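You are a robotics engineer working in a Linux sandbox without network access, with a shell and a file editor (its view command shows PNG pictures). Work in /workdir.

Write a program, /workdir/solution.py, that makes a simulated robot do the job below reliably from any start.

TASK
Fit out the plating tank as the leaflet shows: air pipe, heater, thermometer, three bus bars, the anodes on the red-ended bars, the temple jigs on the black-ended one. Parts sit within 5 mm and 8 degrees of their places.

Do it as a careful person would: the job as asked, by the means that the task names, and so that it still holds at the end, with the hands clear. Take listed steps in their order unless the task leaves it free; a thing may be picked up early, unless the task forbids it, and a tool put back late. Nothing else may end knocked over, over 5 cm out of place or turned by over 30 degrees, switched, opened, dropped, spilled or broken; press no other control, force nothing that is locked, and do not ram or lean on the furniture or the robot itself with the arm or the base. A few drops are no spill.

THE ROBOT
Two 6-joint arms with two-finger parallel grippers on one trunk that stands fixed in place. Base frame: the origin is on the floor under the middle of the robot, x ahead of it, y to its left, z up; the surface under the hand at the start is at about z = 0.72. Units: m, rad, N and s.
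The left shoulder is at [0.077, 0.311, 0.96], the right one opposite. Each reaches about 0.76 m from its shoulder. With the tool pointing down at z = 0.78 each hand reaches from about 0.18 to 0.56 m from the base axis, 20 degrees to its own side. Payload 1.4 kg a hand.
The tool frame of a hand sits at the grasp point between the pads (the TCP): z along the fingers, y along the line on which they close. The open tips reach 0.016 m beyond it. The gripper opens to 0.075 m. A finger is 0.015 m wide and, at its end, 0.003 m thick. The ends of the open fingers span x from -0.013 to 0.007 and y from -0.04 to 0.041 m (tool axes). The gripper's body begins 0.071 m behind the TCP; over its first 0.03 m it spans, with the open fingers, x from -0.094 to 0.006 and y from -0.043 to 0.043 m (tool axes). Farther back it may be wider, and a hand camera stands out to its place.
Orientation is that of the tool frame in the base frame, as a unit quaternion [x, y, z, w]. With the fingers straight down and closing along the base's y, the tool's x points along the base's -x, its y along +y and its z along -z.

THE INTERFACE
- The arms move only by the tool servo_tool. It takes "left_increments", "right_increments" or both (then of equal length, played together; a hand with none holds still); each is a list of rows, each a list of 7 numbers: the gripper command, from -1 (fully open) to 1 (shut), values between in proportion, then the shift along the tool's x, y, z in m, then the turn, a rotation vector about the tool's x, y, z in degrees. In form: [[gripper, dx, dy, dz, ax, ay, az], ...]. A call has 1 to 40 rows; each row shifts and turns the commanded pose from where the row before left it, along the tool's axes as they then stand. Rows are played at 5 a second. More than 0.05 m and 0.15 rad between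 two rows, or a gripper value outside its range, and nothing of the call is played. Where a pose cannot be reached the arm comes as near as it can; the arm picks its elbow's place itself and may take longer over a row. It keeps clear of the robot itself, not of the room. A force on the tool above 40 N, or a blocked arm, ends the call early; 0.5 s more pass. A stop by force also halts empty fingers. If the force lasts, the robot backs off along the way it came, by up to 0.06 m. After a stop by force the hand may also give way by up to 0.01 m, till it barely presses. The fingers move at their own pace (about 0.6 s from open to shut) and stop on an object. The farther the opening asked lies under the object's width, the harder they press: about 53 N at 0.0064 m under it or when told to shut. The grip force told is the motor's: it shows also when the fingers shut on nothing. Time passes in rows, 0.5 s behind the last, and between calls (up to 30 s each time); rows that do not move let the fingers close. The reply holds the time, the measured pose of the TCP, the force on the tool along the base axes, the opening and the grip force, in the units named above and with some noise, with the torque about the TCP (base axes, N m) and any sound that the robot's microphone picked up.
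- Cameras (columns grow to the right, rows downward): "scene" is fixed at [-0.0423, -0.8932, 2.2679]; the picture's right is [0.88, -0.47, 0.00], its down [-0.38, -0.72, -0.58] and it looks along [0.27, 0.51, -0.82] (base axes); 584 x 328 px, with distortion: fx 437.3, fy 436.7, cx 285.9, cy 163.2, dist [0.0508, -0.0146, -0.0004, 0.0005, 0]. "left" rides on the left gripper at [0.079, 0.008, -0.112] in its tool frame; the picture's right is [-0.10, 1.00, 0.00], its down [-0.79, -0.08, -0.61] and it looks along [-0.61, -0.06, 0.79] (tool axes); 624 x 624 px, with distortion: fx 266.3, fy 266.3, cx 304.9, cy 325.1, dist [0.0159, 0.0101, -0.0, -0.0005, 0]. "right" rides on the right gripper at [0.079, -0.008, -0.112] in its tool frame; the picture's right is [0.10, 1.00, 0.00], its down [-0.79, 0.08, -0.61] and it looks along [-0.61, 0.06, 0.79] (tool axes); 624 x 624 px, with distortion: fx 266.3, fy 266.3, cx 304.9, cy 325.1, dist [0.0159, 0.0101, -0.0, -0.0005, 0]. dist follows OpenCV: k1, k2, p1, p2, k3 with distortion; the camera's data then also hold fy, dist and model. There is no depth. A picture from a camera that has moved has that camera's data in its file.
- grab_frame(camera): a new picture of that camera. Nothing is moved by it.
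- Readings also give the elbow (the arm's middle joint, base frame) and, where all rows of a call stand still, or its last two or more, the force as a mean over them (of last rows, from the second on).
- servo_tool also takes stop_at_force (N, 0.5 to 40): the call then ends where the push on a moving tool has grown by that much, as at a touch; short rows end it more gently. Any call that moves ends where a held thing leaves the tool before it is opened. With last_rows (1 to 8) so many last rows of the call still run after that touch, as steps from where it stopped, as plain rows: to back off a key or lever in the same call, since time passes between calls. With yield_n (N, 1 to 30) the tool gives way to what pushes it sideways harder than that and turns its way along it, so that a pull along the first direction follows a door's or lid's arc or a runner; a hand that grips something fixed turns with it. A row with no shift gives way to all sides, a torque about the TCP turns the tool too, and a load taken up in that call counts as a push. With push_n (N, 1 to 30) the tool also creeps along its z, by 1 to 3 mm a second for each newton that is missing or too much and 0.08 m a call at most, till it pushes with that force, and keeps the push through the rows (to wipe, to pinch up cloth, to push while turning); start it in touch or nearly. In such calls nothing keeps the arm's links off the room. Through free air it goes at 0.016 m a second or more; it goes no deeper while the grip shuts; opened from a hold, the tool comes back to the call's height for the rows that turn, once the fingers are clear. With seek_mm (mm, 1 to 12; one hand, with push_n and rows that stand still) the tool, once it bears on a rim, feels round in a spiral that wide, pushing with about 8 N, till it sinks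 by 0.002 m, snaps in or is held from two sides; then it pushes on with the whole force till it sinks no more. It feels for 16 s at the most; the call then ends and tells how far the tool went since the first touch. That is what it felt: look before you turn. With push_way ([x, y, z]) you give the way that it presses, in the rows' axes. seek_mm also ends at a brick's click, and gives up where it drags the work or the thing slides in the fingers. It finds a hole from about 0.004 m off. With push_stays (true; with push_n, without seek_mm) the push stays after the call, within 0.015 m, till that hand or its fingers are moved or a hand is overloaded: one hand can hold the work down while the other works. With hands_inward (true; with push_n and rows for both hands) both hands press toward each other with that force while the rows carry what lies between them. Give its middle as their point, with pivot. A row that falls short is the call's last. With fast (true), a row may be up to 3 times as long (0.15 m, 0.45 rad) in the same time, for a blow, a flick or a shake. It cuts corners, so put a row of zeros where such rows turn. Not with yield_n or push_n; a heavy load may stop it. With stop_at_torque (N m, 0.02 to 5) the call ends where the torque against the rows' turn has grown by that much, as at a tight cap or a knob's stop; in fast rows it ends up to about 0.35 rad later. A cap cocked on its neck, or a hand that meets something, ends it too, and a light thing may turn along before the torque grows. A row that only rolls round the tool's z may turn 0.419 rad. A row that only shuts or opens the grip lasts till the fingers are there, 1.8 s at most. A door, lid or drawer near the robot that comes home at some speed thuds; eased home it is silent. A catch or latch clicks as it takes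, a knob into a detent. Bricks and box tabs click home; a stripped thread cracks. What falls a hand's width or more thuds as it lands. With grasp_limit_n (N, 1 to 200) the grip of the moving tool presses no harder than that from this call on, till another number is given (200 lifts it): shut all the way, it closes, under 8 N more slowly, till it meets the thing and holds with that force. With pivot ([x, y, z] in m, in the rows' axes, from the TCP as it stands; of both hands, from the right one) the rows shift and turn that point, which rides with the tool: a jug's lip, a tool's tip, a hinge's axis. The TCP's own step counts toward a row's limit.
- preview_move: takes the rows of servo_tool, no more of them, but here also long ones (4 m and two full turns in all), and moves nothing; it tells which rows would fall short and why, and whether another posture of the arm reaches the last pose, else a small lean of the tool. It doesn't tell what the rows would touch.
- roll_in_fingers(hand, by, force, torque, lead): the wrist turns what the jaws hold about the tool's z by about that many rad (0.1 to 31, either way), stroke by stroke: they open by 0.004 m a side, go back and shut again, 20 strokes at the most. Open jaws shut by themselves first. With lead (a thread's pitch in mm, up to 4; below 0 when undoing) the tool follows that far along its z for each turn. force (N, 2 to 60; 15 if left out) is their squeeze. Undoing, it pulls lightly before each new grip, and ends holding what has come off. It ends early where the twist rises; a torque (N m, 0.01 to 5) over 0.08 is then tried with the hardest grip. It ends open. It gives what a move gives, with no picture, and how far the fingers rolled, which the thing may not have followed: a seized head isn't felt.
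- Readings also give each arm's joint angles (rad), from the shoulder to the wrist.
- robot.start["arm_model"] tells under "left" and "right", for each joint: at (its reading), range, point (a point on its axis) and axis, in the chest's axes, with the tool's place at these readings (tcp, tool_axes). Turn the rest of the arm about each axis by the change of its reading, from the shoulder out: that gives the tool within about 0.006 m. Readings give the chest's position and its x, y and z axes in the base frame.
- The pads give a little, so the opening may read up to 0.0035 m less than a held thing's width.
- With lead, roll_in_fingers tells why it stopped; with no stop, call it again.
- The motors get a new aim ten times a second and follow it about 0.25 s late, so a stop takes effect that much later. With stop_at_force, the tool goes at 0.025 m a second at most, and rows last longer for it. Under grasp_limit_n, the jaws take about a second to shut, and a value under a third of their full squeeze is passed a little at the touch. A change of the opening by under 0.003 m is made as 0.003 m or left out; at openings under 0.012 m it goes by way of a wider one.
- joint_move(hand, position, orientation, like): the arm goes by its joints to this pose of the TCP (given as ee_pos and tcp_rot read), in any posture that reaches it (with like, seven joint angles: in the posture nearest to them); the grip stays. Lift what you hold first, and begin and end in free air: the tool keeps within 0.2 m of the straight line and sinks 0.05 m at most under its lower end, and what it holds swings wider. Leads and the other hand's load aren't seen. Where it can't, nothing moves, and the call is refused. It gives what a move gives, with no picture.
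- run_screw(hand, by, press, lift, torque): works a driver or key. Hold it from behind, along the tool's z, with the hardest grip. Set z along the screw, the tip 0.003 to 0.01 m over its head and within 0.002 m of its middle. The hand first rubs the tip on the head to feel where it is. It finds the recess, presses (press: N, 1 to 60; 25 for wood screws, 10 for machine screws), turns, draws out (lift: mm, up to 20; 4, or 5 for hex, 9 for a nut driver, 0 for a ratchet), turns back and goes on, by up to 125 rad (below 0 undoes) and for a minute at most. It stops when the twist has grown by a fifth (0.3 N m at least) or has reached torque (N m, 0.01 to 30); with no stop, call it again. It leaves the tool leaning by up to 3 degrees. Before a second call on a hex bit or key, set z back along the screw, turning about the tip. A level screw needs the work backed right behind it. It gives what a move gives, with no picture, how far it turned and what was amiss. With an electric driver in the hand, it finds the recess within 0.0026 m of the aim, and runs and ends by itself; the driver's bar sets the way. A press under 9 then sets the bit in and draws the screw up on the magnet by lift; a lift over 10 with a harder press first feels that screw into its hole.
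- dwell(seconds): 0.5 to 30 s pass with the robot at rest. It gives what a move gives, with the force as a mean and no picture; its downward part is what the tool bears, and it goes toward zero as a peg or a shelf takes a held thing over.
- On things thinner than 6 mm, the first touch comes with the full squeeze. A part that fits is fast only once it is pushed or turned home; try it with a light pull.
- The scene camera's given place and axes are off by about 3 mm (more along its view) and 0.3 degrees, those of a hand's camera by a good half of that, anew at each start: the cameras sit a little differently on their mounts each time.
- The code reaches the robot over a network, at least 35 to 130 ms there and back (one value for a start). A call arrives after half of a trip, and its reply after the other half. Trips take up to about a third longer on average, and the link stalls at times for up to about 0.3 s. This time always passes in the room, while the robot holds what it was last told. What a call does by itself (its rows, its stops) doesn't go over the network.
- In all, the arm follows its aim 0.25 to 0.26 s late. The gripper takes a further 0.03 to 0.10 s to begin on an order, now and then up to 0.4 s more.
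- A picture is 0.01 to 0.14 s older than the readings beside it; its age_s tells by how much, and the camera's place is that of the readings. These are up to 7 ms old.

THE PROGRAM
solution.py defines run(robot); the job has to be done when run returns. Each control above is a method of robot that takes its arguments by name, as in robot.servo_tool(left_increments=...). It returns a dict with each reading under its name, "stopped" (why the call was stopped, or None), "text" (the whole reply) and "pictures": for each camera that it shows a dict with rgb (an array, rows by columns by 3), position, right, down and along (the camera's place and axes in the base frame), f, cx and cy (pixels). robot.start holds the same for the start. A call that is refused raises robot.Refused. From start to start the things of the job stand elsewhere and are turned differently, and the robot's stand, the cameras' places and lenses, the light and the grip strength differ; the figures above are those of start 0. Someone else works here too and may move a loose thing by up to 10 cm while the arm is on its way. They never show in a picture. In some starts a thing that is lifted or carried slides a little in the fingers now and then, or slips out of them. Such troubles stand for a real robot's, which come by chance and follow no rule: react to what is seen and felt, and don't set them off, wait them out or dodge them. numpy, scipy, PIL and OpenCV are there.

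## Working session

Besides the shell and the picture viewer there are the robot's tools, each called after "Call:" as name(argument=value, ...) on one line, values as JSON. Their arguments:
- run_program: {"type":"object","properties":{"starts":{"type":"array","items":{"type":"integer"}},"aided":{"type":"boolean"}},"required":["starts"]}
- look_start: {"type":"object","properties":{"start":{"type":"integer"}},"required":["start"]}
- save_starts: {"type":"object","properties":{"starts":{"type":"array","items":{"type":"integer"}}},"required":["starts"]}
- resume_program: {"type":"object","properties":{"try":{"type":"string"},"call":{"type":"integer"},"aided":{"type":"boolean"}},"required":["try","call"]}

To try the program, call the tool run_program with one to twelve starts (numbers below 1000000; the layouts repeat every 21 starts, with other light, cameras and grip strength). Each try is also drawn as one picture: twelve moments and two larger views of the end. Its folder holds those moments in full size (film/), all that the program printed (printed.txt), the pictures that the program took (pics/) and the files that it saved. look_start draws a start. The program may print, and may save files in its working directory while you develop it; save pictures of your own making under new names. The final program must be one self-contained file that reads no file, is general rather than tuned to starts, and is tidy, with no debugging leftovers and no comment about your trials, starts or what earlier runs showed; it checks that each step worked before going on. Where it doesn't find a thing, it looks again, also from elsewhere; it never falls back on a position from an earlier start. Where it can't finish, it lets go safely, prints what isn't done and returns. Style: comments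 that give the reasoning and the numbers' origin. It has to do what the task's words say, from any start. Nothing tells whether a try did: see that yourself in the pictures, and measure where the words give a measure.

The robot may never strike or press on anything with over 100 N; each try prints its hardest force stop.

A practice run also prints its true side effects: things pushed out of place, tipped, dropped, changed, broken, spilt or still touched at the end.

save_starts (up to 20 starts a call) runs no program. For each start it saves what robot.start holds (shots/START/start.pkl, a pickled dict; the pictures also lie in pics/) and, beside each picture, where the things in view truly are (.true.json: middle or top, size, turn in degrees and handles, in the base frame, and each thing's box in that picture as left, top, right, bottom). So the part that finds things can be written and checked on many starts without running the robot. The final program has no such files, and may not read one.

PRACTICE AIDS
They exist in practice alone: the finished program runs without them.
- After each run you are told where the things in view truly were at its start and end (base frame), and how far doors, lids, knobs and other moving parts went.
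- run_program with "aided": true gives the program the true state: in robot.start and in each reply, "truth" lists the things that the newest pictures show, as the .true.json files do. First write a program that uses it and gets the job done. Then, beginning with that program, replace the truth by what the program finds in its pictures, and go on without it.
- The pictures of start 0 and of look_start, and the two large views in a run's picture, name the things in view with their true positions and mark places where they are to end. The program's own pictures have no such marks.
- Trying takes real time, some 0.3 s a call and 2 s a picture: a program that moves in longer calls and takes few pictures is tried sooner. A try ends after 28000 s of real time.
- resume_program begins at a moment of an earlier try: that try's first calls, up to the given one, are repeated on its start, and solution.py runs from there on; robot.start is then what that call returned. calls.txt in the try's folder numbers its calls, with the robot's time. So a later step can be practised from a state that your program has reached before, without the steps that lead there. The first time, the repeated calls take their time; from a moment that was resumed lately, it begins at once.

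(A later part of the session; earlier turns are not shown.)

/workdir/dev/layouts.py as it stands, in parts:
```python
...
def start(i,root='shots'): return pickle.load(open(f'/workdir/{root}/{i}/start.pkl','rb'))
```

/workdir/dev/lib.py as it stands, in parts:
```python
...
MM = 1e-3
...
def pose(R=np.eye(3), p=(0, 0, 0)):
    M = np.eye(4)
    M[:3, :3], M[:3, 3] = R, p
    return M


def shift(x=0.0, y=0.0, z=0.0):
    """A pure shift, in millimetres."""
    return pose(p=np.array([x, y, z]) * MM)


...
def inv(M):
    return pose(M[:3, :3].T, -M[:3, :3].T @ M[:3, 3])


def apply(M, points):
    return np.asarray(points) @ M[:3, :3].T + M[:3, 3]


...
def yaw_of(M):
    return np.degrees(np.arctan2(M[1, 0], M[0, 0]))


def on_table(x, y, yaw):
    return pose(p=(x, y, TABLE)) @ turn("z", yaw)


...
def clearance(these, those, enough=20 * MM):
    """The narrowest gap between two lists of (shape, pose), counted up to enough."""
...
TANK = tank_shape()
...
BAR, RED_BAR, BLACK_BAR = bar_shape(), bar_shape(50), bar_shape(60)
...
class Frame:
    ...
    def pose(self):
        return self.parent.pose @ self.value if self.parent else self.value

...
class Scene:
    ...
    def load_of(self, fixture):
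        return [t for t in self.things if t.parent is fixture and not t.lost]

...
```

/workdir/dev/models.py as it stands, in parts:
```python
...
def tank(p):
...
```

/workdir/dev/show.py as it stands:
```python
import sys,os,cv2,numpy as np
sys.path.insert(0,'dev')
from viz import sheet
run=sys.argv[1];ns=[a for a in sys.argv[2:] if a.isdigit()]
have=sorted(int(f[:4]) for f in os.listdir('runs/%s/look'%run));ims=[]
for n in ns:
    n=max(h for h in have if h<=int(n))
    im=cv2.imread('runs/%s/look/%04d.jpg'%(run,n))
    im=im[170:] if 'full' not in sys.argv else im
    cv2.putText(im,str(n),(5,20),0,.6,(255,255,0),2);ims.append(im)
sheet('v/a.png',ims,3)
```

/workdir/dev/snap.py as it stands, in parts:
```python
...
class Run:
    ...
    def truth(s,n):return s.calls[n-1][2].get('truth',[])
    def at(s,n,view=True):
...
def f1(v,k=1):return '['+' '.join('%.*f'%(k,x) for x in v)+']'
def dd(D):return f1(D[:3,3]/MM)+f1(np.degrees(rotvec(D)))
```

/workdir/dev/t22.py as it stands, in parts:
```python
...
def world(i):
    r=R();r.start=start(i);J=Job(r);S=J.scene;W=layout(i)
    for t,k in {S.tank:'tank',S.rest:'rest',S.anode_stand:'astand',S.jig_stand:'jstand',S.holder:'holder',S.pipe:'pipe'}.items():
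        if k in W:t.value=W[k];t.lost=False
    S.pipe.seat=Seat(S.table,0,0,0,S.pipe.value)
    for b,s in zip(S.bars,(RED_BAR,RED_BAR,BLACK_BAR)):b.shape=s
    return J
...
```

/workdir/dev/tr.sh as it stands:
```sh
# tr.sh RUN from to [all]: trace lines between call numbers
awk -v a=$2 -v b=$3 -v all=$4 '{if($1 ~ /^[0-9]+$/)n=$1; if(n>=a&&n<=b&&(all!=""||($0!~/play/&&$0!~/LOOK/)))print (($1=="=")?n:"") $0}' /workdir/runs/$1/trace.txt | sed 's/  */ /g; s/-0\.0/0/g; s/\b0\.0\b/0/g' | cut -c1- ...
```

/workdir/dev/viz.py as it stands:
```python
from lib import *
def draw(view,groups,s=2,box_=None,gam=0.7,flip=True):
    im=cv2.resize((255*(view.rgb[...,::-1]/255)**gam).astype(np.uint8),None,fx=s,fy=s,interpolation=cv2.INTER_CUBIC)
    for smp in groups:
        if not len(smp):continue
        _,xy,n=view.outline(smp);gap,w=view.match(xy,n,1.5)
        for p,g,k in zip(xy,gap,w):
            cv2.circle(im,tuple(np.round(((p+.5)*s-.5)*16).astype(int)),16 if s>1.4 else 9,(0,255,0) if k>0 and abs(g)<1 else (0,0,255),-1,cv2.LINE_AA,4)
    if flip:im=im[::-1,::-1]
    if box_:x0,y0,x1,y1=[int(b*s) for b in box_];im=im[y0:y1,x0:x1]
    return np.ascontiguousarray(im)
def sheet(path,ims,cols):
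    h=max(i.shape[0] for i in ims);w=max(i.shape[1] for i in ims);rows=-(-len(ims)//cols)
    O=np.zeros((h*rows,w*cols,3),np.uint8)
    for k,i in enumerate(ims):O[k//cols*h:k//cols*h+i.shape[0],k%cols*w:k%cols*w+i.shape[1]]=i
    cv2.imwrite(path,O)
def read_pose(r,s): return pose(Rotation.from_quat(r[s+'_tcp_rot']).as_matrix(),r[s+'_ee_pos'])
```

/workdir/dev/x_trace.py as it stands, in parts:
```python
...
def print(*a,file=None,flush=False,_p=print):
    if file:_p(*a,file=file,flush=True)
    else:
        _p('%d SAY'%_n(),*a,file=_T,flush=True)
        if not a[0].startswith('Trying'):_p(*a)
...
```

```bash
cd /workdir && bash dev/tr.sh 021_start34 335 445 all | cut -c1-220
```

```text
 335 r play1 at [594 -63 865] miss [1.6 -0.8 0.4] [-0.4 0.3 -0.3] trim [3.0 0.4 6.2] F [13 4 -2] w 5.8 
 336 r play1 at [594 -63 865] miss [2.6 0 3.2] [-0.5 -0.2 -0.4] trim [2.4 0.8 6.1] F [-7 -3 -4] w 5.8 
 337 r play1 at [593 -63 863] miss [1.7 0 0.9] [-0.7 0.1 -0.5] trim [1.4 0.9 4.9] F [9 4 1] w 5.8 
 338 r play1 at [593 -63 859] miss [1.8 -0.1 0.1] [-0.6 -0.4 -0.2] trim [0.7 1.0 4.5] F [-4 -2 -1] w 5.8 
 340 LOOK r tank 0.75 heate 0.86
340 = bus bar 0.62 seat[-0.3 -0.7 9.2][14.5 -0.7 -0.1] sd[0.6 0.2 0.3] grip[-1.2 -0.2 0.5][-0.1 0.9 0.1] true[-3.1 1.4 -0.6] tilt 14
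 341 r play1 at [593 -63 859] miss [2.1 0 2.3] [-0.6 -0.5 -0.2] trim [0.5 0.9 4.4] F [1 -0 2] w 5.8 
 342 r play1 at [592 -63 856] miss [1.4 0.1 2.4] [-0.7 -0.8 -0.1] trim [-0.4 1.0 3.4] F [3 2 3] w 5.8 
 343 r play1 at [592 -62 855] miss [1.1 0.7 3.3] [-0.6 -0.9 0] trim [-1.0 1.0 2.5] F [6 0 7] w 5.8 
 344 r play1 at [592 -62 855] miss [1.1 0.4 3.0] [-0.6 -1.0 -0.1] trim [-1.6 0.8 1.3] F [7 2 8] w 5.8 
 345 r play1 at [592 -62 855] miss [0.9 0.8 2.9] [-0.5 -1.3 0] trim [-2.1 0.7 0.1] F [5 1 8] w 5.8 
 346 r play1 at [592 -62 854] miss [1.1 0.5 2.9] [-0.4 -1.4 0] trim [-2.6 0.4 -1.1] F [6 1 9] w 5.8 
 347 r play1 at [592 -62 853] miss [0.8 0.9 4.1] [-0.4 -1.6 0] trim [-3.1 0.3 -2.3] F [2 -0 13] w 5.8 
 348 r play1 at [592 -62 853] miss [0.9 0.6 4.0] [-0.2 -1.8 0.1] trim [-3.6 -0.1 -3.5] F [2 -1 13] w 5.8 
 349 r play1 at [592 -62 856] miss [0.2 0.6 2.5] [0 -0.2 0] trim [0.7 1.0 4.5] F [-11 -6 0] w 5.8 
 351 LOOK r tank 0.77 heate 0.88
351 = bus bar 0.53 seat[-1.1 -1.3 5.9][15.8 -0.1 0.1] sd[0.6 0.2 0.3] grip[-1.2 -0.2 0.5][-0.1 0.9 0.1] true[-2.6 0.7 -0.4] tilt 16
 352 r play1 at [592 -60 860] miss [0.1 1.7 1.0] [0.1 0 0] trim [1.0 0.5 3.5] F [-12 -4 -3] w 5.8 
 353 r play1 at [593 -64 864] miss [1.8 -0.3 1.9] [-0.1 -0.4 -0.4] trim [1.0 -0.1 3.1] F [-12 -4 -2] w 5.8 
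 354 r play1 at [593 -63 870] miss [0 0.4 0.2] [-0.1 0.3 -0.2] trim [0.2 0 2.3] F [-12 -3 -3] w 5.8 
 355 r play1 at [594 -64 872] miss [-0.1 -0.8 -2.5] [-0.4 0.1 -0.4] trim [0.2 -0.2 2.3] F [0 0 -3] w 5.8 
 356 r play1 at [595 -63 881] miss [1.5 0.4 2.3] [-0.1 -0.2 -0.2] trim [0.3 0.2 3.3] F [-11 -4 -3] w 5.8 
 357 r play1 at [593 -63 885] miss [-0.2 0.3 0.9] [-0.1 0.3 -0.2] trim [-0.3 0.1 2.3] F [9 4 -2] w 5.8 
 358 r play1 at [594 -62 893] miss [0.9 0.8 2.1] [0 -0.1 -0.3] trim [-0.2 0 2.0] F [-7 -2 -5] w 5.8 
358 SAY Trying again: the bus bar is held up on its way in.
358 PUT bus bar tank u 0 v 48 lean 14
 359 r play1 at [590 -64 901] miss [-3.0 -0.6 -5.8] [-0.3 1.0 -0.2] trim [0 0 0] F [3 1 -5] w 5.8 
 361 LOOK r tank 0.78 anode 0.41 heate 0.85 bar r 0.73
361 = bus bar 0.73 seat[-1.5 -5.8 47.2][12.6 -3.1 0] sd[0.7 0.2 0.4] grip[-1.2 -0.2 2.1][-0.3 3.5 -0.1] true[-2.9 1.2 -0.7] tilt 12
 362 r play1 at [593 -68 903] miss [-0.6 -2.1 -5.5] [-0.7 0.7 -0.4] trim [1.2 0.2 1.2] F [14 4 -1] w 5.8 
 363 r play1 at [594 -64 902] miss [0.8 1.6 -2.2] [-0.2 0 0] trim [1.5 1.2 2.4] F [-12 -4 -3] w 5.8 
 364 r play1 at [594 -64 902] miss [1.1 1.1 -0.3] [-0.2 0.1 0] trim [1.2 0.5 3.3] F [3 0 0] w 5.8 
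 365 r play1 at [592 -65 896] miss [-1.2 -0.1 -3.2] [-0.5 0.6 0] trim [0.7 0.1 3.4] F [-1 -0 -2] w 5.8 
 366 r play1 at [592 -64 897] miss [-0.7 0.3 -0.6] [-0.4 0.6 0] trim [1.3 0.2 4.6] F [-10 -3 -3] w 5.8 
 368 LOOK r tank 0.79 anode 0.43 heate 0.82
368 = bus bar 0.73 seat[0 -0.8 45.0][13.2 -0.3 0] sd[0.6 0.2 0.4] grip[-1.0 -0.2 2.2][0 3.5 0] true[-2.9 0.8 -0.5] tilt 13
 369 r play1 at [593 -64 892] miss [-0.3 0.5 -1.1] [-0.3 0.6 0] trim [1.9 0 4.7] F [11 4 -1] w 5.8 
 370 r play1 at [595 -64 891] miss [1.8 0.2 2.3] [-0.1 0.3 -0.1] trim [2.1 -0.1 5.2] F [-5 -2 -2] w 5.8 
 371 r play1 at [592 -66 883] miss [-1.1 -1.2 -1.4] [-0.4 0.8 -0.1] trim [1.4 -0.2 4.2] F [4 0 -0] w 5.8 
 372 r play1 at [592 -65 880] miss [-0.9 -0.6 -0.5] [-0.4 0.8 -0.1] trim [1.9 0.3 4.8] F [4 1 -1] w 5.8 
 373 r play1 at [593 -64 877] miss [0.2 -0.2 1.5] [-0.3 0.6 -0.1] trim [2.4 0.6 5.0] F [0 0 -0] w 5.8 
 375 LOOK r tank 0.77 anode 0.33 heate 0.86
375 = bus bar 0.69 seat[-0.2 -0.1 25.9][13.5 -0.3 0] sd[0.6 0.2 0.3] grip[-1.1 -0.2 2.1][0 3.5 -0.1] true[-2.7 0.8 -0.4] tilt 13
 376 r play1 at [593 -65 873] miss [0.4 -0.5 -0.2] [-0.5 0.7 0] trim [2.5 0.6 4.3] F [-9 -2 -0] w 5.8 
 377 r play1 at [592 -64 869] miss [-0.3 0.1 -1.5] [-0.7 0.7 0] trim [2.5 0.8 4.4] F [2 0 -1] w 5.8 
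 378 r play1 at [593 -65 867] miss [0.4 -0.7 -0.6] [-0.7 0.7 -0.1] trim [2.7 0.9 5.1] F [4 1 0] w 5.8 
 380 LOOK r tank 0.77 heate 0.87
380 = bus bar 0.74 seat[0.7 -0.8 15.0][13.4 -0.7 0] sd[0.5 0.2 0.3] grip[-1.2 -0.2 2.0][0.1 3.5 -0.1] true[-3.0 1.7 -0.5] tilt 13
 381 r play1 at [592 -64 865] miss [0.8 -0.7 -0.5] [-0.9 0.2 -0.3] trim [2.9 1.0 5.3] F [10 4 -3] w 5.8 
 382 r play1 at [593 -65 864] miss [1.6 -1.2 1.0] [-1.1 0 -0.3] trim [2.6 1.4 5.5] F [8 3 0] w 5.8 
 383 r play1 at [593 -64 862] miss [2.0 -1.1 1.7] [-1.3 0 -0.4] trim [1.9 2.0 5.1] F [-7 -4 -1] w 5.8 
 385 LOOK r tank 0.79 heate 0.87
385 = bus bar 0.75 seat[1.0 -0.6 10.6][14.0 -1.3 -0.1] sd[0.5 0.1 0.3] grip[-1.2 -0.2 2.0][0.1 3.5 -0.1] true[-3.1 1.0 -1.1] tilt 14
 386 r play1 at [593 -64 860] miss [1.7 -0.7 1.9] [-1.3 0 -0.3] trim [1.5 2.6 4.3] F [7 2 6] w 5.8 
 387 r play1 at [592 -64 858] miss [1.2 0 1.6] [-1.5 -0.4 -0.2] trim [0.8 3.0 3.6] F [-2 -1 3] w 5.8 
 388 r play1 at [592 -64 857] miss [1.2 -0.2 3.0] [-1.5 -0.6 -0.2] trim [0.3 3.2 2.9] F [4 1 9] w 5.8 
 389 r play1 at [592 -64 856] miss [1.6 -0.9 2.9] [-1.2 -0.6 -0.3] trim [-0.2 3.4 1.7] F [5 1 9] w 5.8 
 390 r play1 at [592 -63 856] miss [1.2 0.1 2.5] [-1.0 -0.6 -0.1] trim [-0.9 3.9 0.5] F [4 0 11] w 5.8 
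 391 r play1 at [592 -63 855] miss [0.9 0.5 4.0] [-0.9 -0.7 -0.1] trim [-1.5 4.0 -0.5] F [1 -2 14] w 5.8 
 392 r play1 at [592 -63 855] miss [0.8 0.6 3.7] [-0.6 -0.8 0] trim [-1.9 3.9 -1.7] F [1 -2 16] w 5.8 
 393 r play1 at [592 -63 857] miss [0.6 0.1 2.4] [0 0.2 0] trim [1.9 2.0 5.1] F [-12 -5 0] w 5.8 
 395 LOOK r tank 0.75 heate 0.89
395 = bus bar 0.54 seat[-0.2 -1.0 5.9][14.8 -0.5 0.2] sd[0.5 0.1 0.3] grip[-1.2 -0.2 2.0][0.1 3.5 -0.1] true[-2.8 0.8 -0.5] tilt 14
 396 r play1 at [592 -62 864] miss [0.3 1.8 2.1] [-0.1 0 0] trim [2.1 1.9 4.1] F [-12 -5 -3] w 5.8 
 397 r play1 at [594 -64 867] miss [2.3 -0.2 0.5] [-0.5 0 -0.4] trim [2.0 1.2 3.3] F [-12 -4 -4] w 5.8 
 398 r play1 at [592 -64 868] miss [-0.7 -0.5 -3.7] [-0.5 0.4 -0.2] trim [1.1 1.3 3.1] F [8 3 -2] w 5.8 
 399 r play1 at [593 -64 870] miss [0 -0.1 -1.9] [-0.5 0.2 -0.1] trim [1.4 1.5 4.3] F [-7 -2 -5] w 5.8 
 400 r play1 at [593 -63 879] miss [0.8 0.7 1.4] [-0.6 0.3 -0.2] trim [1.4 1.6 5.0] F [7 3 -5] w 5.8 
 401 r play1 at [593 -61 887] miss [1.1 2.3 2.7] [-0.2 0 -0.1] trim [1.1 1.4 4.5] F [-10 -3 -4] w 5.8 
 402 r play1 at [590 -65 889] miss [-1.8 -1.3 -1.6] [-0.6 0.6 -0.4] trim [0.7 0.5 3.4] F [13 5 -2] w 5.8 
 403 r play1 at [592 -64 897] miss [0.9 -0.2 1.1] [-0.5 0.2 -0.5] trim [1.5 1.1 4.0] F [11 5 -2] w 5.8 
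403 SAY Trying again: the bus bar is held up on its way in.
403 PUT bus bar tank u 0 v 48 lean 12
 404 r play3 at [589 -66 905] miss [-3.6 -1.6 -2.9] [-0.8 0.5 -0.4] trim [0 0 0] F [-14 -4 -5] w 5.8 
 406 LOOK r tank 0.78 anode 0.52 heate 0.84 bar r 0.72
406 = bus bar 0.56 seat[0.1 -6.1 53.9][11.2 -0.9 -0.2] sd[0.6 0.2 0.4] grip[-1.2 -0.1 1.9][-0.1 3.8 0] true[-2.4 1.0 -0.4] tilt 11
 407 r play1 at [592 -65 901] miss [-1.4 1.0 -5.0] [-0.1 0.7 0] trim [1.2 0.7 1.1] F [6 2 -1] w 5.8 
 408 r play1 at [594 -63 902] miss [0.9 3.4 -1.7] [0.3 0 0.3] trim [1.8 0.3 2.3] F [-13 -4 -4] w 5.8 
 409 r play1 at [592 -64 898] miss [-1.2 1.4 -3.1] [0.1 0.6 0.2] trim [1.5 -0.9 2.9] F [5 1 -0] w 5.8 
 410 r play1 at [593 -65 897] miss [-0.9 0.8 -1.2] [0.1 0.7 0.1] trim [2.0 -1.5 4.1] F [-4 -0 -2] w 5.8 
 411 r play1 at [593 -66 897] miss [-0.7 -0.4 0.6] [0.1 0.7 0.1] trim [2.4 -1.8 4.7] F [1 2 0] w 5.8 
 413 LOOK r tank 0.79 anode 0.52 heate 0.83
413 = bus bar 0.69 seat[-0.6 -1.9 44.9][10.8 -1.9 0] sd[0.7 0.2 0.5] grip[-1.0 -0.2 1.4][0.2 5.7 -0.1] true[-2.7 1.5 -0.4] tilt 11
 414 r play1 at [593 -70 890] miss [-1.2 -3.1 -2.3] [-0.6 1.5 0] trim [3.2 -1.7 4.7] F [14 5 -2] w 5.8 
 415 r play1 at [594 -65 889] miss [0.6 0.5 0.9] [0 0.7 0.4] trim [3.8 -0.5 5.7] F [-12 -4 -3] w 5.8 
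 416 r play1 at [594 -65 884] miss [0 0.3 0.8] [-0.1 0.9 0.5] trim [3.6 -0.8 5.3] F [4 2 0] w 5.8 
 417 r play1 at [594 -65 880] miss [0.6 0.1 1.3] [0 0.6 0.4] trim [3.7 -0.9 5.1] F [2 1 0] w 5.8 
 418 r play1 at [595 -65 876] miss [1.1 0.5 1.3] [-0.1 0.5 0.4] trim [3.5 -1.0 4.6] F [0 -1 1] w 5.8 
 420 LOOK r tank 0.78 anode 0.47 heate 0.86
420 = bus bar 0.74 seat[0.8 1.5 25.9][11.6 -0.1 0.2] sd[0.6 0.2 0.4] grip[-1.0 -0.2 1.5][0.1 5.8 -0.1] true[-3.1 1.0 -0.5] tilt 11
 421 r play1 at [592 -63 870] miss [-0.3 0.6 -1.8] [-0.2 0.7 0.4] trim [3.4 -1.2 4.0] F [4 0 -1] w 5.8 
 422 r play1 at [593 -64 868] miss [0.7 0.4 -0.8] [-0.1 0.5 0.3] trim [3.6 -1.4 4.7] F [3 1 -1] w 5.8 
 423 r play1 at [594 -64 868] miss [1.6 0.6 1.3] [0 0.3 0.4] trim [3.4 -1.6 5.1] F [2 0 -0] w 5.8 
 425 LOOK r tank 0.77 anode 0.34 heate 0.88
425 = bus bar 0.74 seat[-0.2 -0.5 14.8][11.5 -0.1 0.4] sd[0.5 0.2 0.3] grip[-1.0 -0.2 1.5][0.1 5.8 -0.1] true[-2.2 1.0 -0.4] tilt 11
 426 r play1 at [594 -64 866] miss [1.4 0.3 1.1] [-0.1 0.4 0.3] trim [3.3 -1.7 5.3] F [-7 -2 -4] w 5.8 
 427 r play1 at [592 -63 862] miss [0.8 0.7 -0.1] [0 0.3 0.5] trim [2.8 -1.8 4.8] F [11 4 0] w 5.8 
 428 r play1 at [594 -64 860] miss [2.2 -0.4 0.3] [0 0.1 0.5] trim [2.5 -2.1 4.9] F [9 2 -0] w 5.8 
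 430 LOOK r tank 0.77 heate 0.88
430 = bus bar 0.73 seat[-0.5 -0.8 8.7][11.9 -1.9 0.5] sd[0.7 0.2 0.3] grip[-1.1 -0.2 1.3][0.1 7.7 -0.3] true[-2.9 1.7 -0.2] tilt 12
 431 r play1 at [594 -68 859] miss [2.1 -3.6 0.9] [-1.0 -0.5 -0.1] trim [2.2 -2.1 4.8] F [11 4 -1] w 5.8 
 432 r play1 at [593 -67 856] miss [1.9 -2.1 1.4] [-0.6 -0.5 0.1] trim [1.3 -0.9 4.4] F [8 2 4] w 5.8 
 433 r play1 at [592 -65 856] miss [0.8 -0.4 3.1] [-0.2 -0.5 0.5] trim [0.5 0 3.8] F [2 -0 5] w 5.8 
 434 r play1 at [592 -65 855] miss [0.8 -0.3 2.8] [-0.2 -0.5 0.4] trim [0.1 0.2 2.6] F [-7 -4 3] w 5.8 
 435 r play1 at [592 -65 855] miss [0.8 0.1 4.9] [0 -0.7 0.4] trim [-0.3 0.3 1.5] F [6 -1 10] w 5.8 
 436 r play1 at [592 -64 855] miss [0.7 0.2 4.5] [-0.1 -0.8 0.5] trim [-0.6 0.2 0.3] F [4 -2 11] w 5.8 
 437 r play1 at [592 -64 854] miss [0.5 0.3 4.2] [0 -0.8 0.6] trim [-1.0 0.1 -0.9] F [3 -2 12] w 5.8 
 438 r play1 at [593 -65 856] miss [0.7 -0.5 1.8] [0.1 -0.2 -0.1] trim [1.3 -0.9 4.4] F [3 -0 3] w 5.8 
 440 LOOK r tank 0.75 heate 0.85
440 = bus bar 0.76 seat[1.2 -0.9 6.1][12.7 -2.9 0.3] sd[0.7 0.2 0.3] grip[-1.1 -0.2 0.9][0.3 10.9 -0.6] true[-2.7 1.4 -0.7] tilt 13
 441 r play1 at [592 -62 860] miss [0.3 1.3 1.8] [0.3 0 0.2] trim [1.4 -0.8 3.5] F [-10 -3 -3] w 5.8 
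 442 r play1 at [591 -63 861] miss [-0.3 0.1 1.7] [0.4 0.1 0.1] trim [1.2 -1.3 2.8] F [-12 -4 -2] w 5.8 
 443 r play1 at [592 -65 866] miss [0 -0.8 0.2] [-0.1 0.2 0] trim [1.4 -1.4 2.1] F [-13 -4 -3] w 5.8 
 444 r play1 at [594 -66 871] miss [0.9 -1.1 0.2] [-0.1 0.3 -0.1] trim [1.4 -1.1 2.1] F [-12 -3 -3] w 5.8 
 445 r play1 at [592 -67 875] miss [-1.5 -1.6 -2.0] [-0.3 0.7 0] trim [1.1 -0.6 2.0] F [-3 -0 -6] w 5.8 
```

```bash
cd /workdir && cat > dev/t40.py <<'E'
import sys;sys.path.insert(0,'dev')
from snap import *
R=Run(sys.argv[1])
for n in map(int,sys.argv[3:]):
    n=max(k for k in R.snaps if k<=n)
    nn=min([k for k in R.snaps if k>n] or [n])
    j,arm=R.at(nn,False)
    T=R.truth(n);tk=[t for t in T if t['name']=='plating tank']
    if not tk:continue
    tk=tk[0];M=on_table(*tk['centre'][:2],yaw_of(j.scene.tank.pose))
    print(n,'tank true',tk['centre'],tk['yaw'],'bel',f1(j.scene.tank.pose[:3,3]/MM),'%.2f'%yaw_of(j.scene.tank.pose))
    for t in T:
        if any(s in t['name'] for s in sys.argv[2].split(',')) and t['centre'][2]>0.76:print('   ',t['name'],f1(apply(inv(M),t['centre'])/MM),t['yaw'],t['tilt'])
E
python3 dev/t40.py 021_start34 bar,thermometer,heater 227 230 260 275 279 340 351 395 440; python3 dev/show.py 021_start34 340 351 395 227 230 275
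```

```text
227 tank true [0.539, -0.075, 0.779] -93.0 bel [557.5 -75.0 720.1] -92.00
    rod heater [-109.0 28.2 93.0] -92.0 0
    stem thermometer [-242.3 -195.6 171.0] -86.0 1
    heater holder [-272.3 -197.6 52.0] -87.0 0
230 tank true [0.539, -0.075, 0.779] -93.0 bel [544.2 -77.6 720.5] -91.25
    rod heater [-108.7 29.6 93.0] -92.0 0
    stem thermometer [108.2 38.4 202.0] -92.0 2
    heater holder [-274.8 -194.1 52.0] -87.0 0
256 tank true [0.539, -0.075, 0.779] -93.0 bel [542.6 -78.7 721.0] -91.64
    rod heater [-108.9 28.9 93.0] -92.0 0
    stem thermometer [110.4 24.2 165.0] -92.0 0
275 tank true [0.539, -0.075, 0.779] -93.0 bel [541.9 -79.0 720.9] -91.69
    rod heater [-108.9 28.8 93.0] -92.0 0
    stem thermometer [111.3 25.3 89.0] -92.0 0
275 tank true [0.539, -0.075, 0.779] -93.0 bel [541.9 -79.0 720.9] -91.69
    rod heater [-108.9 28.8 93.0] -92.0 0
    stem thermometer [111.3 25.3 89.0] -92.0 0
340 tank true [0.539, -0.075, 0.779] -93.0 bel [542.5 -76.1 720.5] -92.11
    rod heater [-109.1 28.0 93.0] -92.0 0
    stem thermometer [111.1 26.1 89.0] -92.0 0
    red-ended bus bar [-0.7 47.0 127.0] -93.0 14
351 tank true [0.539, -0.075, 0.779] -93.0 bel [542.5 -76.2 720.5] -92.12
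    rod heater [-110.1 28.0 93.0] -92.0 0
    stem thermometer [111.1 26.1 89.0] -92.0 0
    red-ended bus bar [-0.7 47.0 124.0] -93.0 16
395 tank true [0.539, -0.075, 0.779] -93.0 bel [542.5 -76.4 720.6] -92.15
    rod heater [-110.1 27.9 93.0] -92.0 0
    stem thermometer [111.1 25.2 89.0] -93.0 0
    red-ended bus bar [0.2 47.0 124.0] -93.0 14
440 tank true [0.539, -0.075, 0.779] -93.0 bel [542.4 -76.6 720.6] -92.18
    rod heater [-110.1 27.8 93.0] -92.0 0
    stem thermometer [111.1 25.2 89.0] -93.0 0
    red-ended bus bar [1.2 47.1 124.0] -93.0 13
```

View /workdir/v/a.png

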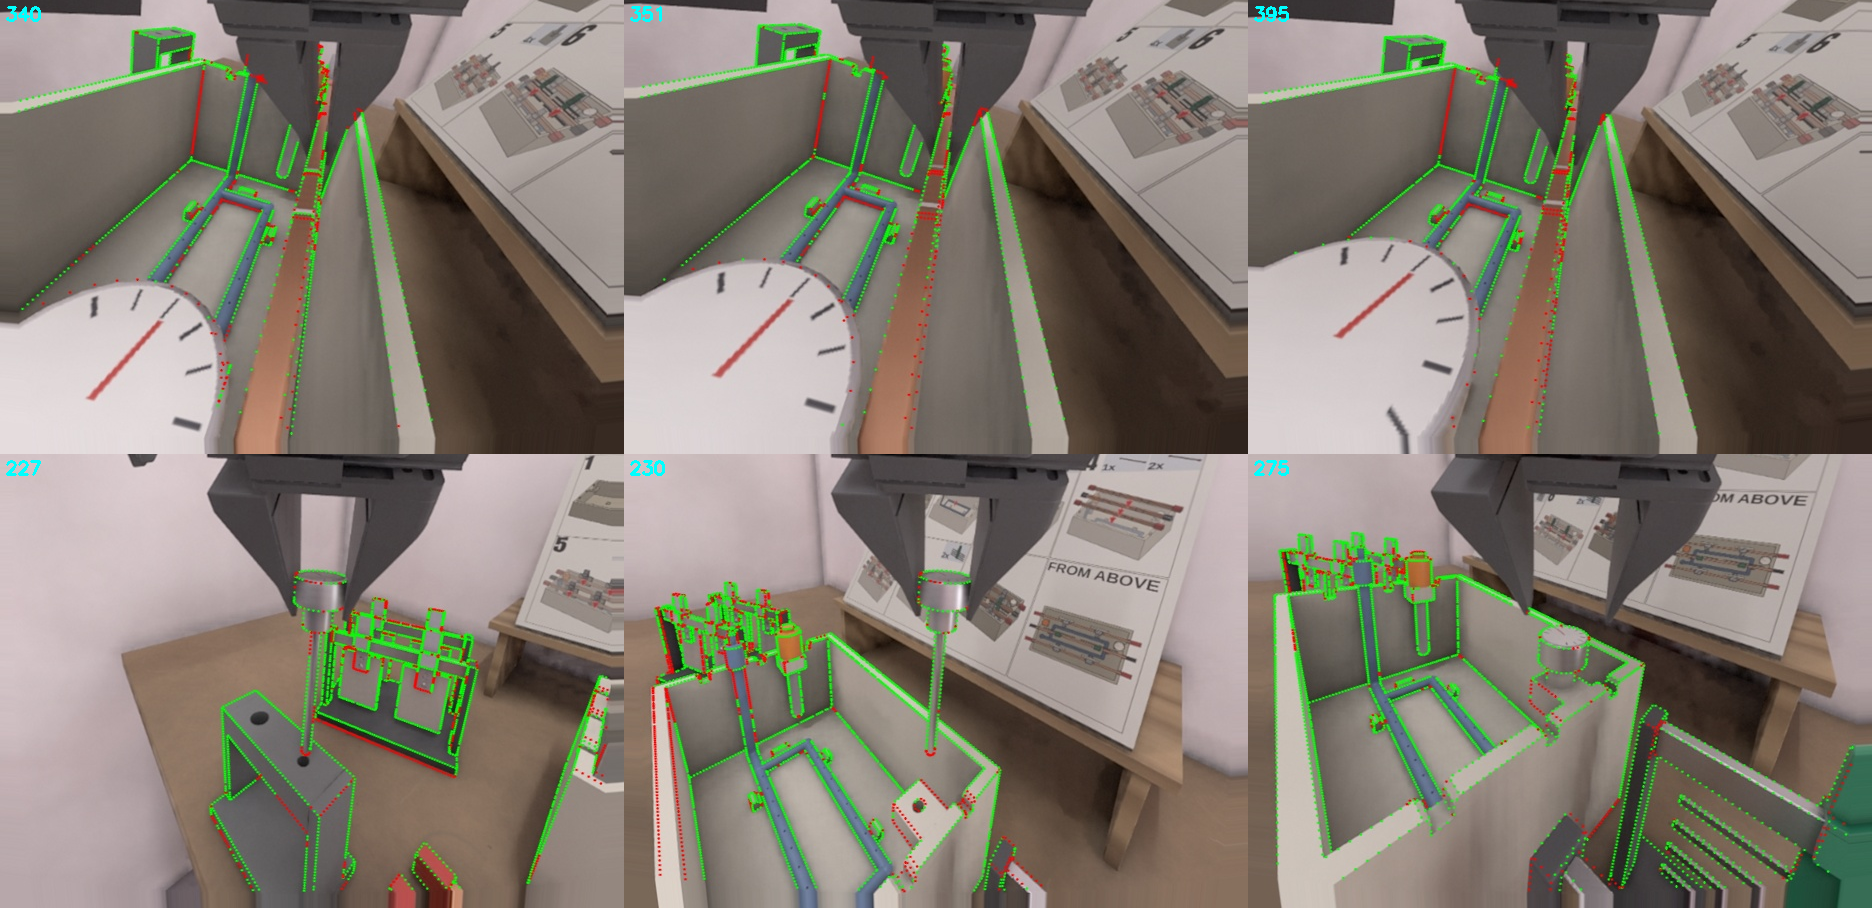

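```bash
cd /workdir && cat > dev/t41.py <<'E'
import sys;sys.path.insert(0,'dev')
from snap import *
R=Run('021_start34')
for n in (18,95,186,227,230,279,340,440):
    n=min(k for k in R.snaps if k>n)
    j,arm=R.at(n,False);s=j.scene
    print(n,'tank',f1(s.tank.pose[:3,3]/MM))
    for t in (s.jig_stand,s.anode_stand,s.holder,s.rest):print('   ',t.name,dd(inv(s.tank.pose)@t.pose),'abs',f1(t.pose[:2,3]/MM))
    print('   clr',[round(clearance([(BAR,s.tank.pose@shift(0,v,117.7))],[(t.shape,t.pose) for t in [s.jig_stand]+s.jigs])/MM,1) for v in (48,0,-48)])
for t in R.start['truth']:print(t['name'],t['centre'],t['yaw'])
E
python3 dev/t41.py; ls runs/021_start34; cat runs/021_start34/printed.txt | head
```

```text
21 tank [548.8 -72.8 720.3]
    jig stand [234.4 11.4 -0.5][-0.0 0.1 4.0] abs [559.3 -307.3]
    anode stand [-304.8 -6.0 0.4][-0.0 -0.0 24.1] abs [544.1 232.0]
    heater holder [-277.8 -198.0 0.4][-0.0 0.1 6.2] abs [352.0 205.8]
    bar rest [-28.8 -168.2 -0.3][0.1 0.1 -2.7] abs [380.8 -43.3]
   clr [np.float64(-1.2), np.float64(14.7), np.float64(5.9)]
99 tank [544.8 -74.7 720.5]
    jig stand [234.1 11.1 -0.8][-0.5 -0.1 3.9] abs [552.4 -309.0]
    anode stand [-304.1 -4.6 -0.6][-0.1 -0.0 24.0] abs [544.7 229.4]
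    heater holder [-277.8 -197.3 0.8][-0.4 0.0 6.2] abs [351.7 206.1]
    bar rest [-29.8 -167.6 1.2][-0.2 -0.1 -2.7] abs [377.7 -42.4]
   clr [np.float64(-2.0), np.float64(14.0), np.float64(6.4)]
190 tank [546.4 -75.1 720.3]
    jig stand [234.3 10.8 -0.6][-0.3 -0.1 4.0] abs [551.0 -309.7]
    anode stand [-291.0 -27.4 -0.1][-0.3 0.1 26.9] abs [526.5 216.5]
    heater holder [-270.8 -201.8 1.3][-0.3 -0.1 5.9] abs [351.7 200.8]
    bar rest [-30.1 -167.9 0.6][-0.1 -0.1 -2.6] abs [379.3 -40.7]
   clr [np.float64(-1.8), np.float64(14.8), np.float64(5.7)]
230 tank [557.5 -75.0 720.1]
    jig stand [234.9 0.8 0.3][-0.0 -0.2 4.5] abs [550.1 -309.8]
    anode stand [-304.2 -9.4 -0.8][0.0 -0.2 24.1] abs [558.7 229.3]
    heater holder [-270.6 -205.8 -1.0][0.3 -0.1 5.8] abs [361.2 202.6]
    bar rest [-31.3 -172.5 -0.1][0.1 -0.0 -2.5] abs [386.2 -37.7]
   clr [np.float64(4.5), np.float64(15.6), np.float64(4.2)]
233 tank [544.2 -77.6 720.5]
    jig stand [232.7 10.0 -0.9][-0.5 -0.1 3.7] abs [549.1 -310.4]
    anode stand [-304.1 -5.8 -0.5][-0.2 0.0 23.8] abs [545.1 226.6]
    heater holder [-275.7 -189.1 0.5][-0.1 0.0 5.0] abs [361.2 202.1]
    bar rest [-36.0 -159.0 0.7][-0.3 0.1 -3.3] abs [386.1 -38.2]
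   clr [np.float64(-3.3), np.float64(15.0), np.float64(5.6)]
282 tank [541.9 -79.0 720.9]
    jig stand [232.6 11.4 -0.9][-0.3 -0.1 4.0] abs [546.4 -311.8]
    anode stand [-304.4 -5.9 -0.6][-0.4 0.1 24.0] abs [545.0 225.5]
    heater holder [-275.2 -188.6 1.3][-0.4 0.1 5.4] abs [361.5 201.6]
    bar rest [-35.7 -156.7 1.0][-0.6 0.1 -2.8] abs [386.3 -38.7]
   clr [np.float64(-3.5), np.float64(14.2), np.float64(6.4)]
351 tank [542.5 -76.1 720.5]
    jig stand [234.1 11.2 -0.6][-0.0 -0.0 4.0] abs [545.1 -310.5]
    anode stand [-303.1 -6.0 -0.0][-0.1 0.1 24.1] abs [547.6 227.0]
    heater holder [-270.1 -201.2 0.3][-0.2 0.1 5.6] abs [351.4 201.2]
    bar rest [-30.4 -169.3 0.1][-0.4 0.0 -2.6] abs [374.4 -39.5]
   clr [np.float64(-1.9), np.float64(15.0), np.float64(5.7)]
451 tank [542.4 -76.6 720.6]
    jig stand [233.7 11.4 -0.8][-0.1 -0.0 4.0] abs [544.9 -310.6]
    anode stand [-303.8 -6.1 -0.0][-0.2 0.1 24.1] abs [547.9 227.3]
    heater holder [-271.3 -202.0 0.2][-0.2 0.1 5.7] abs [350.9 202.2]
    bar rest [-30.6 -169.5 0.5][-0.5 0.1 -2.5] abs [374.2 -39.6]
   clr [np.float64(-2.2), np.float64(14.7), np.float64(5.9)]
plating tank [0.539, -0.075, 0.779] -93.0
air pipe [0.385, -0.382, 0.797] -82.0
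rod heater [0.349, 0.229, 0.799] -87.0
stem thermometer [0.352, 0.179, 0.795] -87.0
red-ended bus bar [0.373, -0.037, 0.74] -95.0
black-ended bus bar [0.343, -0.034, 0.74] -95.0
red-ended bus bar [0.403, -0.039, 0.74] -95.0
nickel anode [0.502, 0.25, 0.805] -69.0
nickel anode [0.529, 0.181, 0.805] -69.0
nickel anode [0.567, 0.276, 0.805] -69.0
nickel anode [0.594, 0.207, 0.805] -69.0
temple jig [0.504, -0.309, 0.805] -88.0
temple jig [0.574, -0.308, 0.805] -88.0
bar rest [0.373, -0.037, 0.729] -95.0
heater holder [0.351, 0.204, 0.772] -87.0
jig stand [0.539, -0.309, 0.78] -88.0
calls.txt
film
film.png
log.pkl
look
pics
printed.txt
snap.pkl
solution.py
trace.txt
Giving up: the bus bar would not go into its place.
Not done: far red bar, black bar, near red bar, far right anode, far left anode, near right anode, near left anode, right jig, left jig.
worst 313.1 mm; moved plati 0/0, heate 0/0, jig s 1/-1; calls 1004
```

```bash
cd /workdir && cat dev/layouts.py dev/t22.py; ls runs | tr '\n' ' '; grep -H "fallen out" runs/*/trace.txt | cut -c1-120
```

```text
import json,glob,pickle
from lib import *
def truth(i,root='shots'):
    T={}
    for cam in('scene','left','right'):
        for t in json.load(open(f'/workdir/{root}/{i}/pics/000_{cam}.true.json'))['things']:
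            T.setdefault(t['name'],{})[tuple(t['centre'])]=t
    return {k:list(v.values()) for k,v in T.items()}
def layout(i,root='shots'):
    T=truth(i,root);W={}
    for k,n in dict(tank='plating tank',pipe='air pipe',rest='bar rest',holder='heater holder',jstand='jig stand',astand='anode stand').items():
        if n in T: t=T[n][0];W[k]=on_table(*t['centre'][:2],t['yaw'])
    if 'pipe' in W: W['pipe']=W['pipe']@shift(15.5,1.5)
    if 'astand' not in W and len(T.get('nickel anode',[]))==4:
        a=T['nickel anode'];c=np.mean([t['centre'] for t in a],0);W['astand']=on_table(*c[:2],a[0]['yaw'])@shift(0,-1)
    return W
def start(i,root='shots'): return pickle.load(open(f'/workdir/{root}/{i}/start.pkl','rb'))
# plans on all layouts, ideal world
import sys,time;sys.path.insert(0,'dev')
from lib import *;from layouts import *
class R:pass
def desc(p,part):
    z=p.grip[:3,2];k=part.kind
    m=p.arm.links.margin(np.array(poses_in(p.seat,k,p.lean)+poses_out(part.pose@turn('x',p.skew),k,part.seat))@p.grip)
    return '%s%d/%d%s m%d c%.1f'%(p.arm.side[0],np.degrees(np.arctan2(z[1],z[0]))%360+.5,np.degrees(np.arccos(-z[2]))+.5,'/L%d'%(p.lean+100*p.skew) if p.lean+p.skew else '',1e3*m.min(),p.cost)
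def world(i):
    r=R();r.start=start(i);J=Job(r);S=J.scene;W=layout(i)
    for t,k in {S.tank:'tank',S.rest:'rest',S.anode_stand:'astand',S.jig_stand:'jstand',S.holder:'holder',S.pipe:'pipe'}.items():
        if k in W:t.value=W[k];t.lost=False
    S.pipe.seat=Seat(S.table,0,0,0,S.pipe.value)
    for b,s in zip(S.bars,(RED_BAR,RED_BAR,BLACK_BAR)):b.shape=s
    return J
def dry(J,which=None):
    out=[]
    for n,st in enumerate(J.steps()):
        o=[]
        if not st.part.located:o.append('?');st.part.rest_in(st.seat)
        if which and n not in which:st.part.rest_in(st.seat);continue
        while not st.part.sits_in(st.seat) and len(o)<4:
            try:p=J.plan(st)
            except Trouble:o.append('NONE');st.part.rest_in(st.seat);break
            o.append(desc(p,st.part))
            if p.seat is not st.seat:
                d=J.planner.transfer(st.part,st.seat,st.part.pose)
                if d:o[-1]='(direct %s) '%desc(d,st.part)+o[-1]
            st.part.rest_in(p.seat)
        out.append(' + '.join(o))
    return ' | '.join(out)
if __name__=='__main__':
  which=eval(sys.argv[1])
  for i in map(int,sys.argv[2:]):
    t0=time.time();print(i,dry(world(i),which),'%.1fs'%(time.time()-t0),flush=True)
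003_start16 004_start16 005_start16 006_start16 007_start16 007_start7 007_start9 008_start7 008_start9 009_start0 010_start0 010_start1 010_start11 010_start13 010_start15 010_start18 010_start20 010_start3 010_start5 010_start6 010_start7 010_start9 011_start0 011_start5 012_start5 013_start5 014_start5 015_start5 016_start5 016_start7 017_start0 017_start3 017_start5 017_start7 018_start0 018_start10 018_start12 018_start2 018_start4 018_start5 018_start7 018_start8 019_start1 019_start19 019_start2 019_start3 019_start7 019_start9 020_start0 020_start11 020_start14 020_start3 020_start6 021_start24 021_start27 021_start32 021_start34 021_start35 021_start36 021_start37 021_start38 021_start39 021_start41 runs/017_start0/trace.txt:323 TROUBLE the bus bar has fallen out of the hand
runs/018_start5/trace.txt:763 SAY Trying again: the anode has fallen out of the hand.
```

```bash
cd /workdir && cat > dev/t42.py <<'E'
import sys;sys.path.insert(0,'dev')
from t22 import *
for i in range(21):
    J=world(i);s=J.scene;o=[]
    for f in (s.jig_stand,s.anode_stand,s.holder,s.rest):
        if not f.located:o.append('?');continue
        sh=[(t.shape,t.pose) for t in [f]+(s.load_of(f) if f is not s.holder and f is not s.rest else [])]
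        o.append('%s tank %.0f bars %s'%(f.name[:4],clearance([(TANK,s.tank.pose)],[(f.shape,f.pose)],.08)/MM,[round(clearance([(BAR,s.tank.pose@shift(0,v,117.7))],sh,.05)/MM) for v in (48,0,-48)]))
    print(i,' | '.join(o[:3]))
E
python3 dev/t42.py; grep -HE "SAY|TROUBLE" runs/01[789]*/trace.txt runs/021*/trace.txt | grep -vE "fitted out|worst|start34" | cut -c6-130
```

```text
0 jig  tank 63 bars [50, 50, 50] | anod tank 33 bars [13, 13, 9] | heat tank 80 bars [50, 50, 50]
1 ? | anod tank 20 bars [6, 15, 28] | heat tank 80 bars [50, 50, 50]
2 jig  tank 18 bars [35, 12, 11] | anod tank 56 bars [40, 35, 33] | heat tank 80 bars [50, 50, 50]
3 jig  tank 26 bars [1, 21, 4] | anod tank 28 bars [43, 19, 23] | heat tank 80 bars [50, 50, 50]
4 jig  tank 80 bars [50, 50, 50] | anod tank 31 bars [43, 24, 15] | heat tank 80 bars [50, 50, 50]
5 jig  tank 44 bars [23, 27, 36] | anod tank 43 bars [45, 28, 36] | heat tank 80 bars [50, 50, 50]
6 jig  tank 28 bars [41, 18, 30] | anod tank 77 bars [50, 50, 50] | heat tank 80 bars [50, 50, 50]
7 jig  tank 24 bars [47, 0, 21] | anod tank 31 bars [50, 14, 8] | heat tank 80 bars [50, 50, 50]
8 jig  tank 35 bars [24, 17, 50] | anod tank 30 bars [50, 29, 16] | heat tank 80 bars [50, 50, 50]
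9 jig  tank 42 bars [34, 25, 21] | anod tank 69 bars [50, 50, 46] | heat tank 80 bars [50, 50, 50]
10 jig  tank 39 bars [24, 30, 50] | anod tank 62 bars [50, 47, 39] | heat tank 69 bars [50, 50, 50]
11 jig  tank 51 bars [31, 34, 45] | anod tank 74 bars [50, 50, 50] | heat tank 80 bars [50, 50, 50]
12 jig  tank 52 bars [42, 37, 31] | anod tank 32 bars [19, 24, 46] | heat tank 80 bars [50, 50, 50]
13 ? | anod tank 54 bars [50, 50, 50] | heat tank 80 bars [50, 50, 50]
14 jig  tank 55 bars [31, 32, 37] | anod tank 47 bars [26, 30, 42] | heat tank 80 bars [50, 50, 50]
15 jig  tank 25 bars [9, 14, 30] | anod tank 33 bars [46, 27, 27] | heat tank 65 bars [50, 50, 50]
16 jig  tank 66 bars [46, 46, 41] | anod tank 65 bars [45, 50, 50] | heat tank 80 bars [50, 50, 50]
17 jig  tank 49 bars [41, 35, 39] | anod tank 29 bars [28, 13, 28] | heat tank 80 bars [50, 50, 50]
18 jig  tank 60 bars [50, 50, 38] | anod tank 65 bars [50, 50, 50] | heat tank 80 bars [50, 50, 50]
19 jig  tank 21 bars [40, 7, 16] | anod tank 47 bars [43, 34, 25] | heat tank 80 bars [50, 50, 50]
20 jig  tank 73 bars [50, 47, 47] | anod tank 33 bars [22, 13, 29] | heat tank 80 bars [50, 50, 50]
017_start0/trace.txt:226 TROUBLE the thermometer has slid in the fingers
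017_start0/trace.txt:308 TROUBLE the bus bar does not come free
017_start0/trace.txt:323 TROUBLE the bus bar has fallen out of the hand
017_start3/trace.txt:744 TROUBLE the anode is held up on its way in
017_start5/trace.txt:253 TROUBLE the thermometer has slid in the fingers
017_start5/trace.txt:523 TROUBLE the bus bar is held up on its way in
017_start5/trace.txt:557 TROUBLE the bus bar is held up on its way in
017_start5/trace.txt:591 TROUBLE the bus bar is held up on its way in
017_start5/trace.txt:624 TROUBLE the bus bar is held up on its way in
017_start5/trace.txt:951 TROUBLE the anode does not come free
017_start5/trace.txt:1008 TROUBLE the anode is not where it was
017_start7/trace.txt:75 TROUBLE the air pipe has slid in the fingers
017_start7/trace.txt:90 TROUBLE the air pipe has slid in the fingers
017_start7/trace.txt:117 TROUBLE the air pipe has slid in the fingers
017_start7/trace.txt:132 TROUBLE the air pipe has slid in the fingers
017_start7/trace.txt:425 TROUBLE the bus bar is held up on its way in
017_start7/trace.txt:453 TROUBLE the bus bar is held up on its way in
017_start7/trace.txt:477 TROUBLE the bus bar is held up on its way in
017_start7/trace.txt:741 TROUBLE the anode has slid in the fingers
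017_start7/trace.txt:753 TROUBLE the anode has slid in the fingers
017_start7/trace.txt:769 TROUBLE the anode is held up on its way in
017_start7/trace.txt:845 TROUBLE the anode has slid in the fingers
017_start7/trace.txt:859 TROUBLE the anode has slid in the fingers
017_start7/trace.txt:974 TROUBLE the anode has slid in the fingers
017_start7/trace.txt:1002 TROUBLE the anode is held up on its way in
017_start7/trace.txt:1029 TROUBLE the anode is held up on its way in
017_start7/trace.txt:1099 TROUBLE the anode has been moved
017_start7/trace.txt:1105 TROUBLE no hand reaches with the anode
017_start7/trace.txt:1105 TROUBLE no hand reaches with the anode
017_start7/trace.txt:1105 TROUBLE no hand reaches with the anode
017_start7/trace.txt:1105 TROUBLE no hand reaches with the anode
017_start7/trace.txt:1105 TROUBLE no hand reaches with the anode
017_start7/trace.txt:1105 TROUBLE the anode would not go into its place
018_start0/trace.txt:159 SAY Trying again: the heater is held up on its way in.
018_start10/trace.txt:311 SAY Trying again: the bus bar has slid in the fingers.
018_start12/trace.txt:60 SAY Trying again: the air pipe is held up on its way in.
018_start12/trace.txt:238 SAY Trying again: the thermometer has slid in the fingers.
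018_start12/trace.txt:453 SAY Trying again: the bus bar is held up on its way in.
018_start12/trace.txt:570 SAY Trying again: the bus bar has been moved.
018_start12/trace.txt:576 SAY Trying again: the bus bar has been moved.
018_start12/trace.txt:589 SAY Trying again: something is in the fingers' way.
018_start12/trace.txt:655 SAY Trying again: the bus bar is held up on its way in.
018_start12/trace.txt:761 SAY Trying again: the bus bar is held up on its way in.
018_start12/trace.txt:1128 SAY Trying again: the anode has slid in the fingers.
018_start2/trace.txt:103 SAY Trying again: something is in the fingers' way.
018_start2/trace.txt:394 SAY Trying again: the bus bar has slid in the fingers.
018_start2/trace.txt:589 SAY Trying again: the anode has slid in the fingers.
018_start2/trace.txt:592 SAY Trying again: the anode has slid in the fingers.
018_start2/trace.txt:818 SAY Trying again: the anode has slid in the fingers.
018_start2/trace.txt:838 SAY Trying again: the anode is held up on its way in.
018_start2/trace.txt:838 SAY Trying again: no free way for the left hand.
018_start2/trace.txt:838 SAY Trying again: no free way for the left hand.
018_start2/trace.txt:838 SAY Trying again: no free way for the left hand.
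018_start2/trace.txt:838 SAY Trying again: no free way for the left hand.
018_start2/trace.txt:838 SAY Trying again: no free way for the left hand.
018_start2/trace.txt:838 SAY Trying again: no free way for the left hand.
018_start2/trace.txt:838 SAY Trying again: no free way for the left hand.
018_start2/trace.txt:838 SAY Trying again: no free way for the left hand.
018_start2/trace.txt:838 SAY Trying again: no free way for the left hand.
018_start2/trace.txt:838 SAY Trying again: no free way for the left hand.
018_start2/trace.txt:838 SAY Giving up: the anode would not go into its place.
018_start2/trace.txt:847 SAY Not done: far left anode, near right anode, near left anode, right jig, left jig.
018_start4/trace.txt:841 SAY Trying again: the anode is held up on its way in.
018_start4/trace.txt:877 SAY Trying again: the anode has slid in the fingers.
018_start4/trace.txt:880 SAY Trying again: the anode has slid in the fingers.
018_start5/trace.txt:763 SAY Trying again: the anode has fallen out of the hand.
018_start7/trace.txt:777 SAY Trying again: the anode has slid in the fingers.
018_start7/trace.txt:792 SAY Trying again: the anode has slid in the fingers.
018_start7/trace.txt:1057 SAY Trying again: the anode has been moved.
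018_start7/trace.txt:1352 SAY Trying again: the jig is held up on its way in.
018_start7/trace.txt:1427 SAY Trying again: something is in the fingers' way.
018_start7/trace.txt:1455 SAY Trying again: the jig cannot be made out in the hand.
018_start7/trace.txt:1534 SAY Trying again: the jig is held up on its way in.
018_start7/trace.txt:1542 SAY Trying again: the jig is held up on its way in.
018_start7/trace.txt:1574 SAY Trying again: the jig is held up on its way in.
018_start7/trace.txt:1584 SAY Trying again: the jig has slid in the fingers.
018_start7/trace.txt:1587 SAY Trying again: the jig has slid in the fingers.
018_start7/trace.txt:1594 SAY Trying again: the jig is held up on its way in.
018_start7/trace.txt:1638 SAY Trying again: the jig has slid in the fingers.
018_start7/trace.txt:1682 SAY Trying again: the jig has slid in the fingers.
018_start7/trace.txt:1685 SAY Trying again: the jig has slid in the fingers.
018_start7/trace.txt:1752 SAY Trying again: the jig cannot be made out in the hand.
018_start7/trace.txt:1752 SAY Giving up: the jig would not go into its place.
018_start7/trace.txt:1853 SAY Not done: left jig.
019_start2/trace.txt:972 SAY Trying again: the anode has slid in the fingers.
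019_start3/trace.txt:347 SAY Trying again: the bus bar is held up on its way in.
019_start3/trace.txt:389 SAY Trying again: the bus bar is held up on its way in.
019_start3/trace.txt:544 SAY Trying again: the right arm was stopped on its way.
019_start3/trace.txt:552 SAY Trying again: no hand reaches with the bus bar.
019_start3/trace.txt:554 SAY Trying again: no hand reaches with the bus bar.
019_start3/trace.txt:556 SAY Trying again: no hand reaches with the bus bar.
019_start3/trace.txt:558 SAY Trying again: no hand reaches with the bus bar.
019_start3/trace.txt:560 SAY Trying again: no hand reaches with the bus bar.
019_start3/trace.txt:562 SAY Trying again: no hand reaches with the bus bar.
019_start3/trace.txt:564 SAY Trying again: no hand reaches with the bus bar.
019_start3/trace.txt:566 SAY Trying again: no hand reaches with the bus bar.
019_start3/trace.txt:568 SAY Trying again: no hand reaches with the bus bar.
019_start3/trace.txt:570 SAY Trying again: no hand reaches with the bus bar.
019_start3/trace.txt:572 SAY Trying again: no hand reaches with the bus bar.
019_start3/trace.txt:572 SAY Giving up: the bus bar would not go into its place.
019_start3/trace.txt:574 SAY Not done: near red bar, far right anode, far left anode, near right anode, near left anode, righ
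019_start7/trace.txt:130 SAY Trying again: the heater has slid in the fingers.
019_start7/trace.txt:515 SAY Trying again: the bus bar is held up on its way in.
019_start7/trace.txt:555 SAY Trying again: the bus bar is held up on its way in.
019_start7/trace.txt:600 SAY Trying again: the bus bar is held up on its way in.
019_start9/trace.txt:92 SAY Trying again: the air pipe has slid in the fingers.
019_start9/trace.txt:96 SAY Trying again: the air pipe has slid in the fingers.
021_start32/trace.txt:256 SAY Trying again: the thermometer has slid in the fingers.
021_start35/trace.txt:220 SAY Trying again: the thermometer has slid in the fingers.
021_start35/trace.txt:813 SAY Trying again: the anode has slid in the fingers.
021_start39/trace.txt:713 SAY Trying again: the anode has slid in the fingers.
021_start41/trace.txt:347 SAY Trying again: the bus bar is held up on its way in.
```

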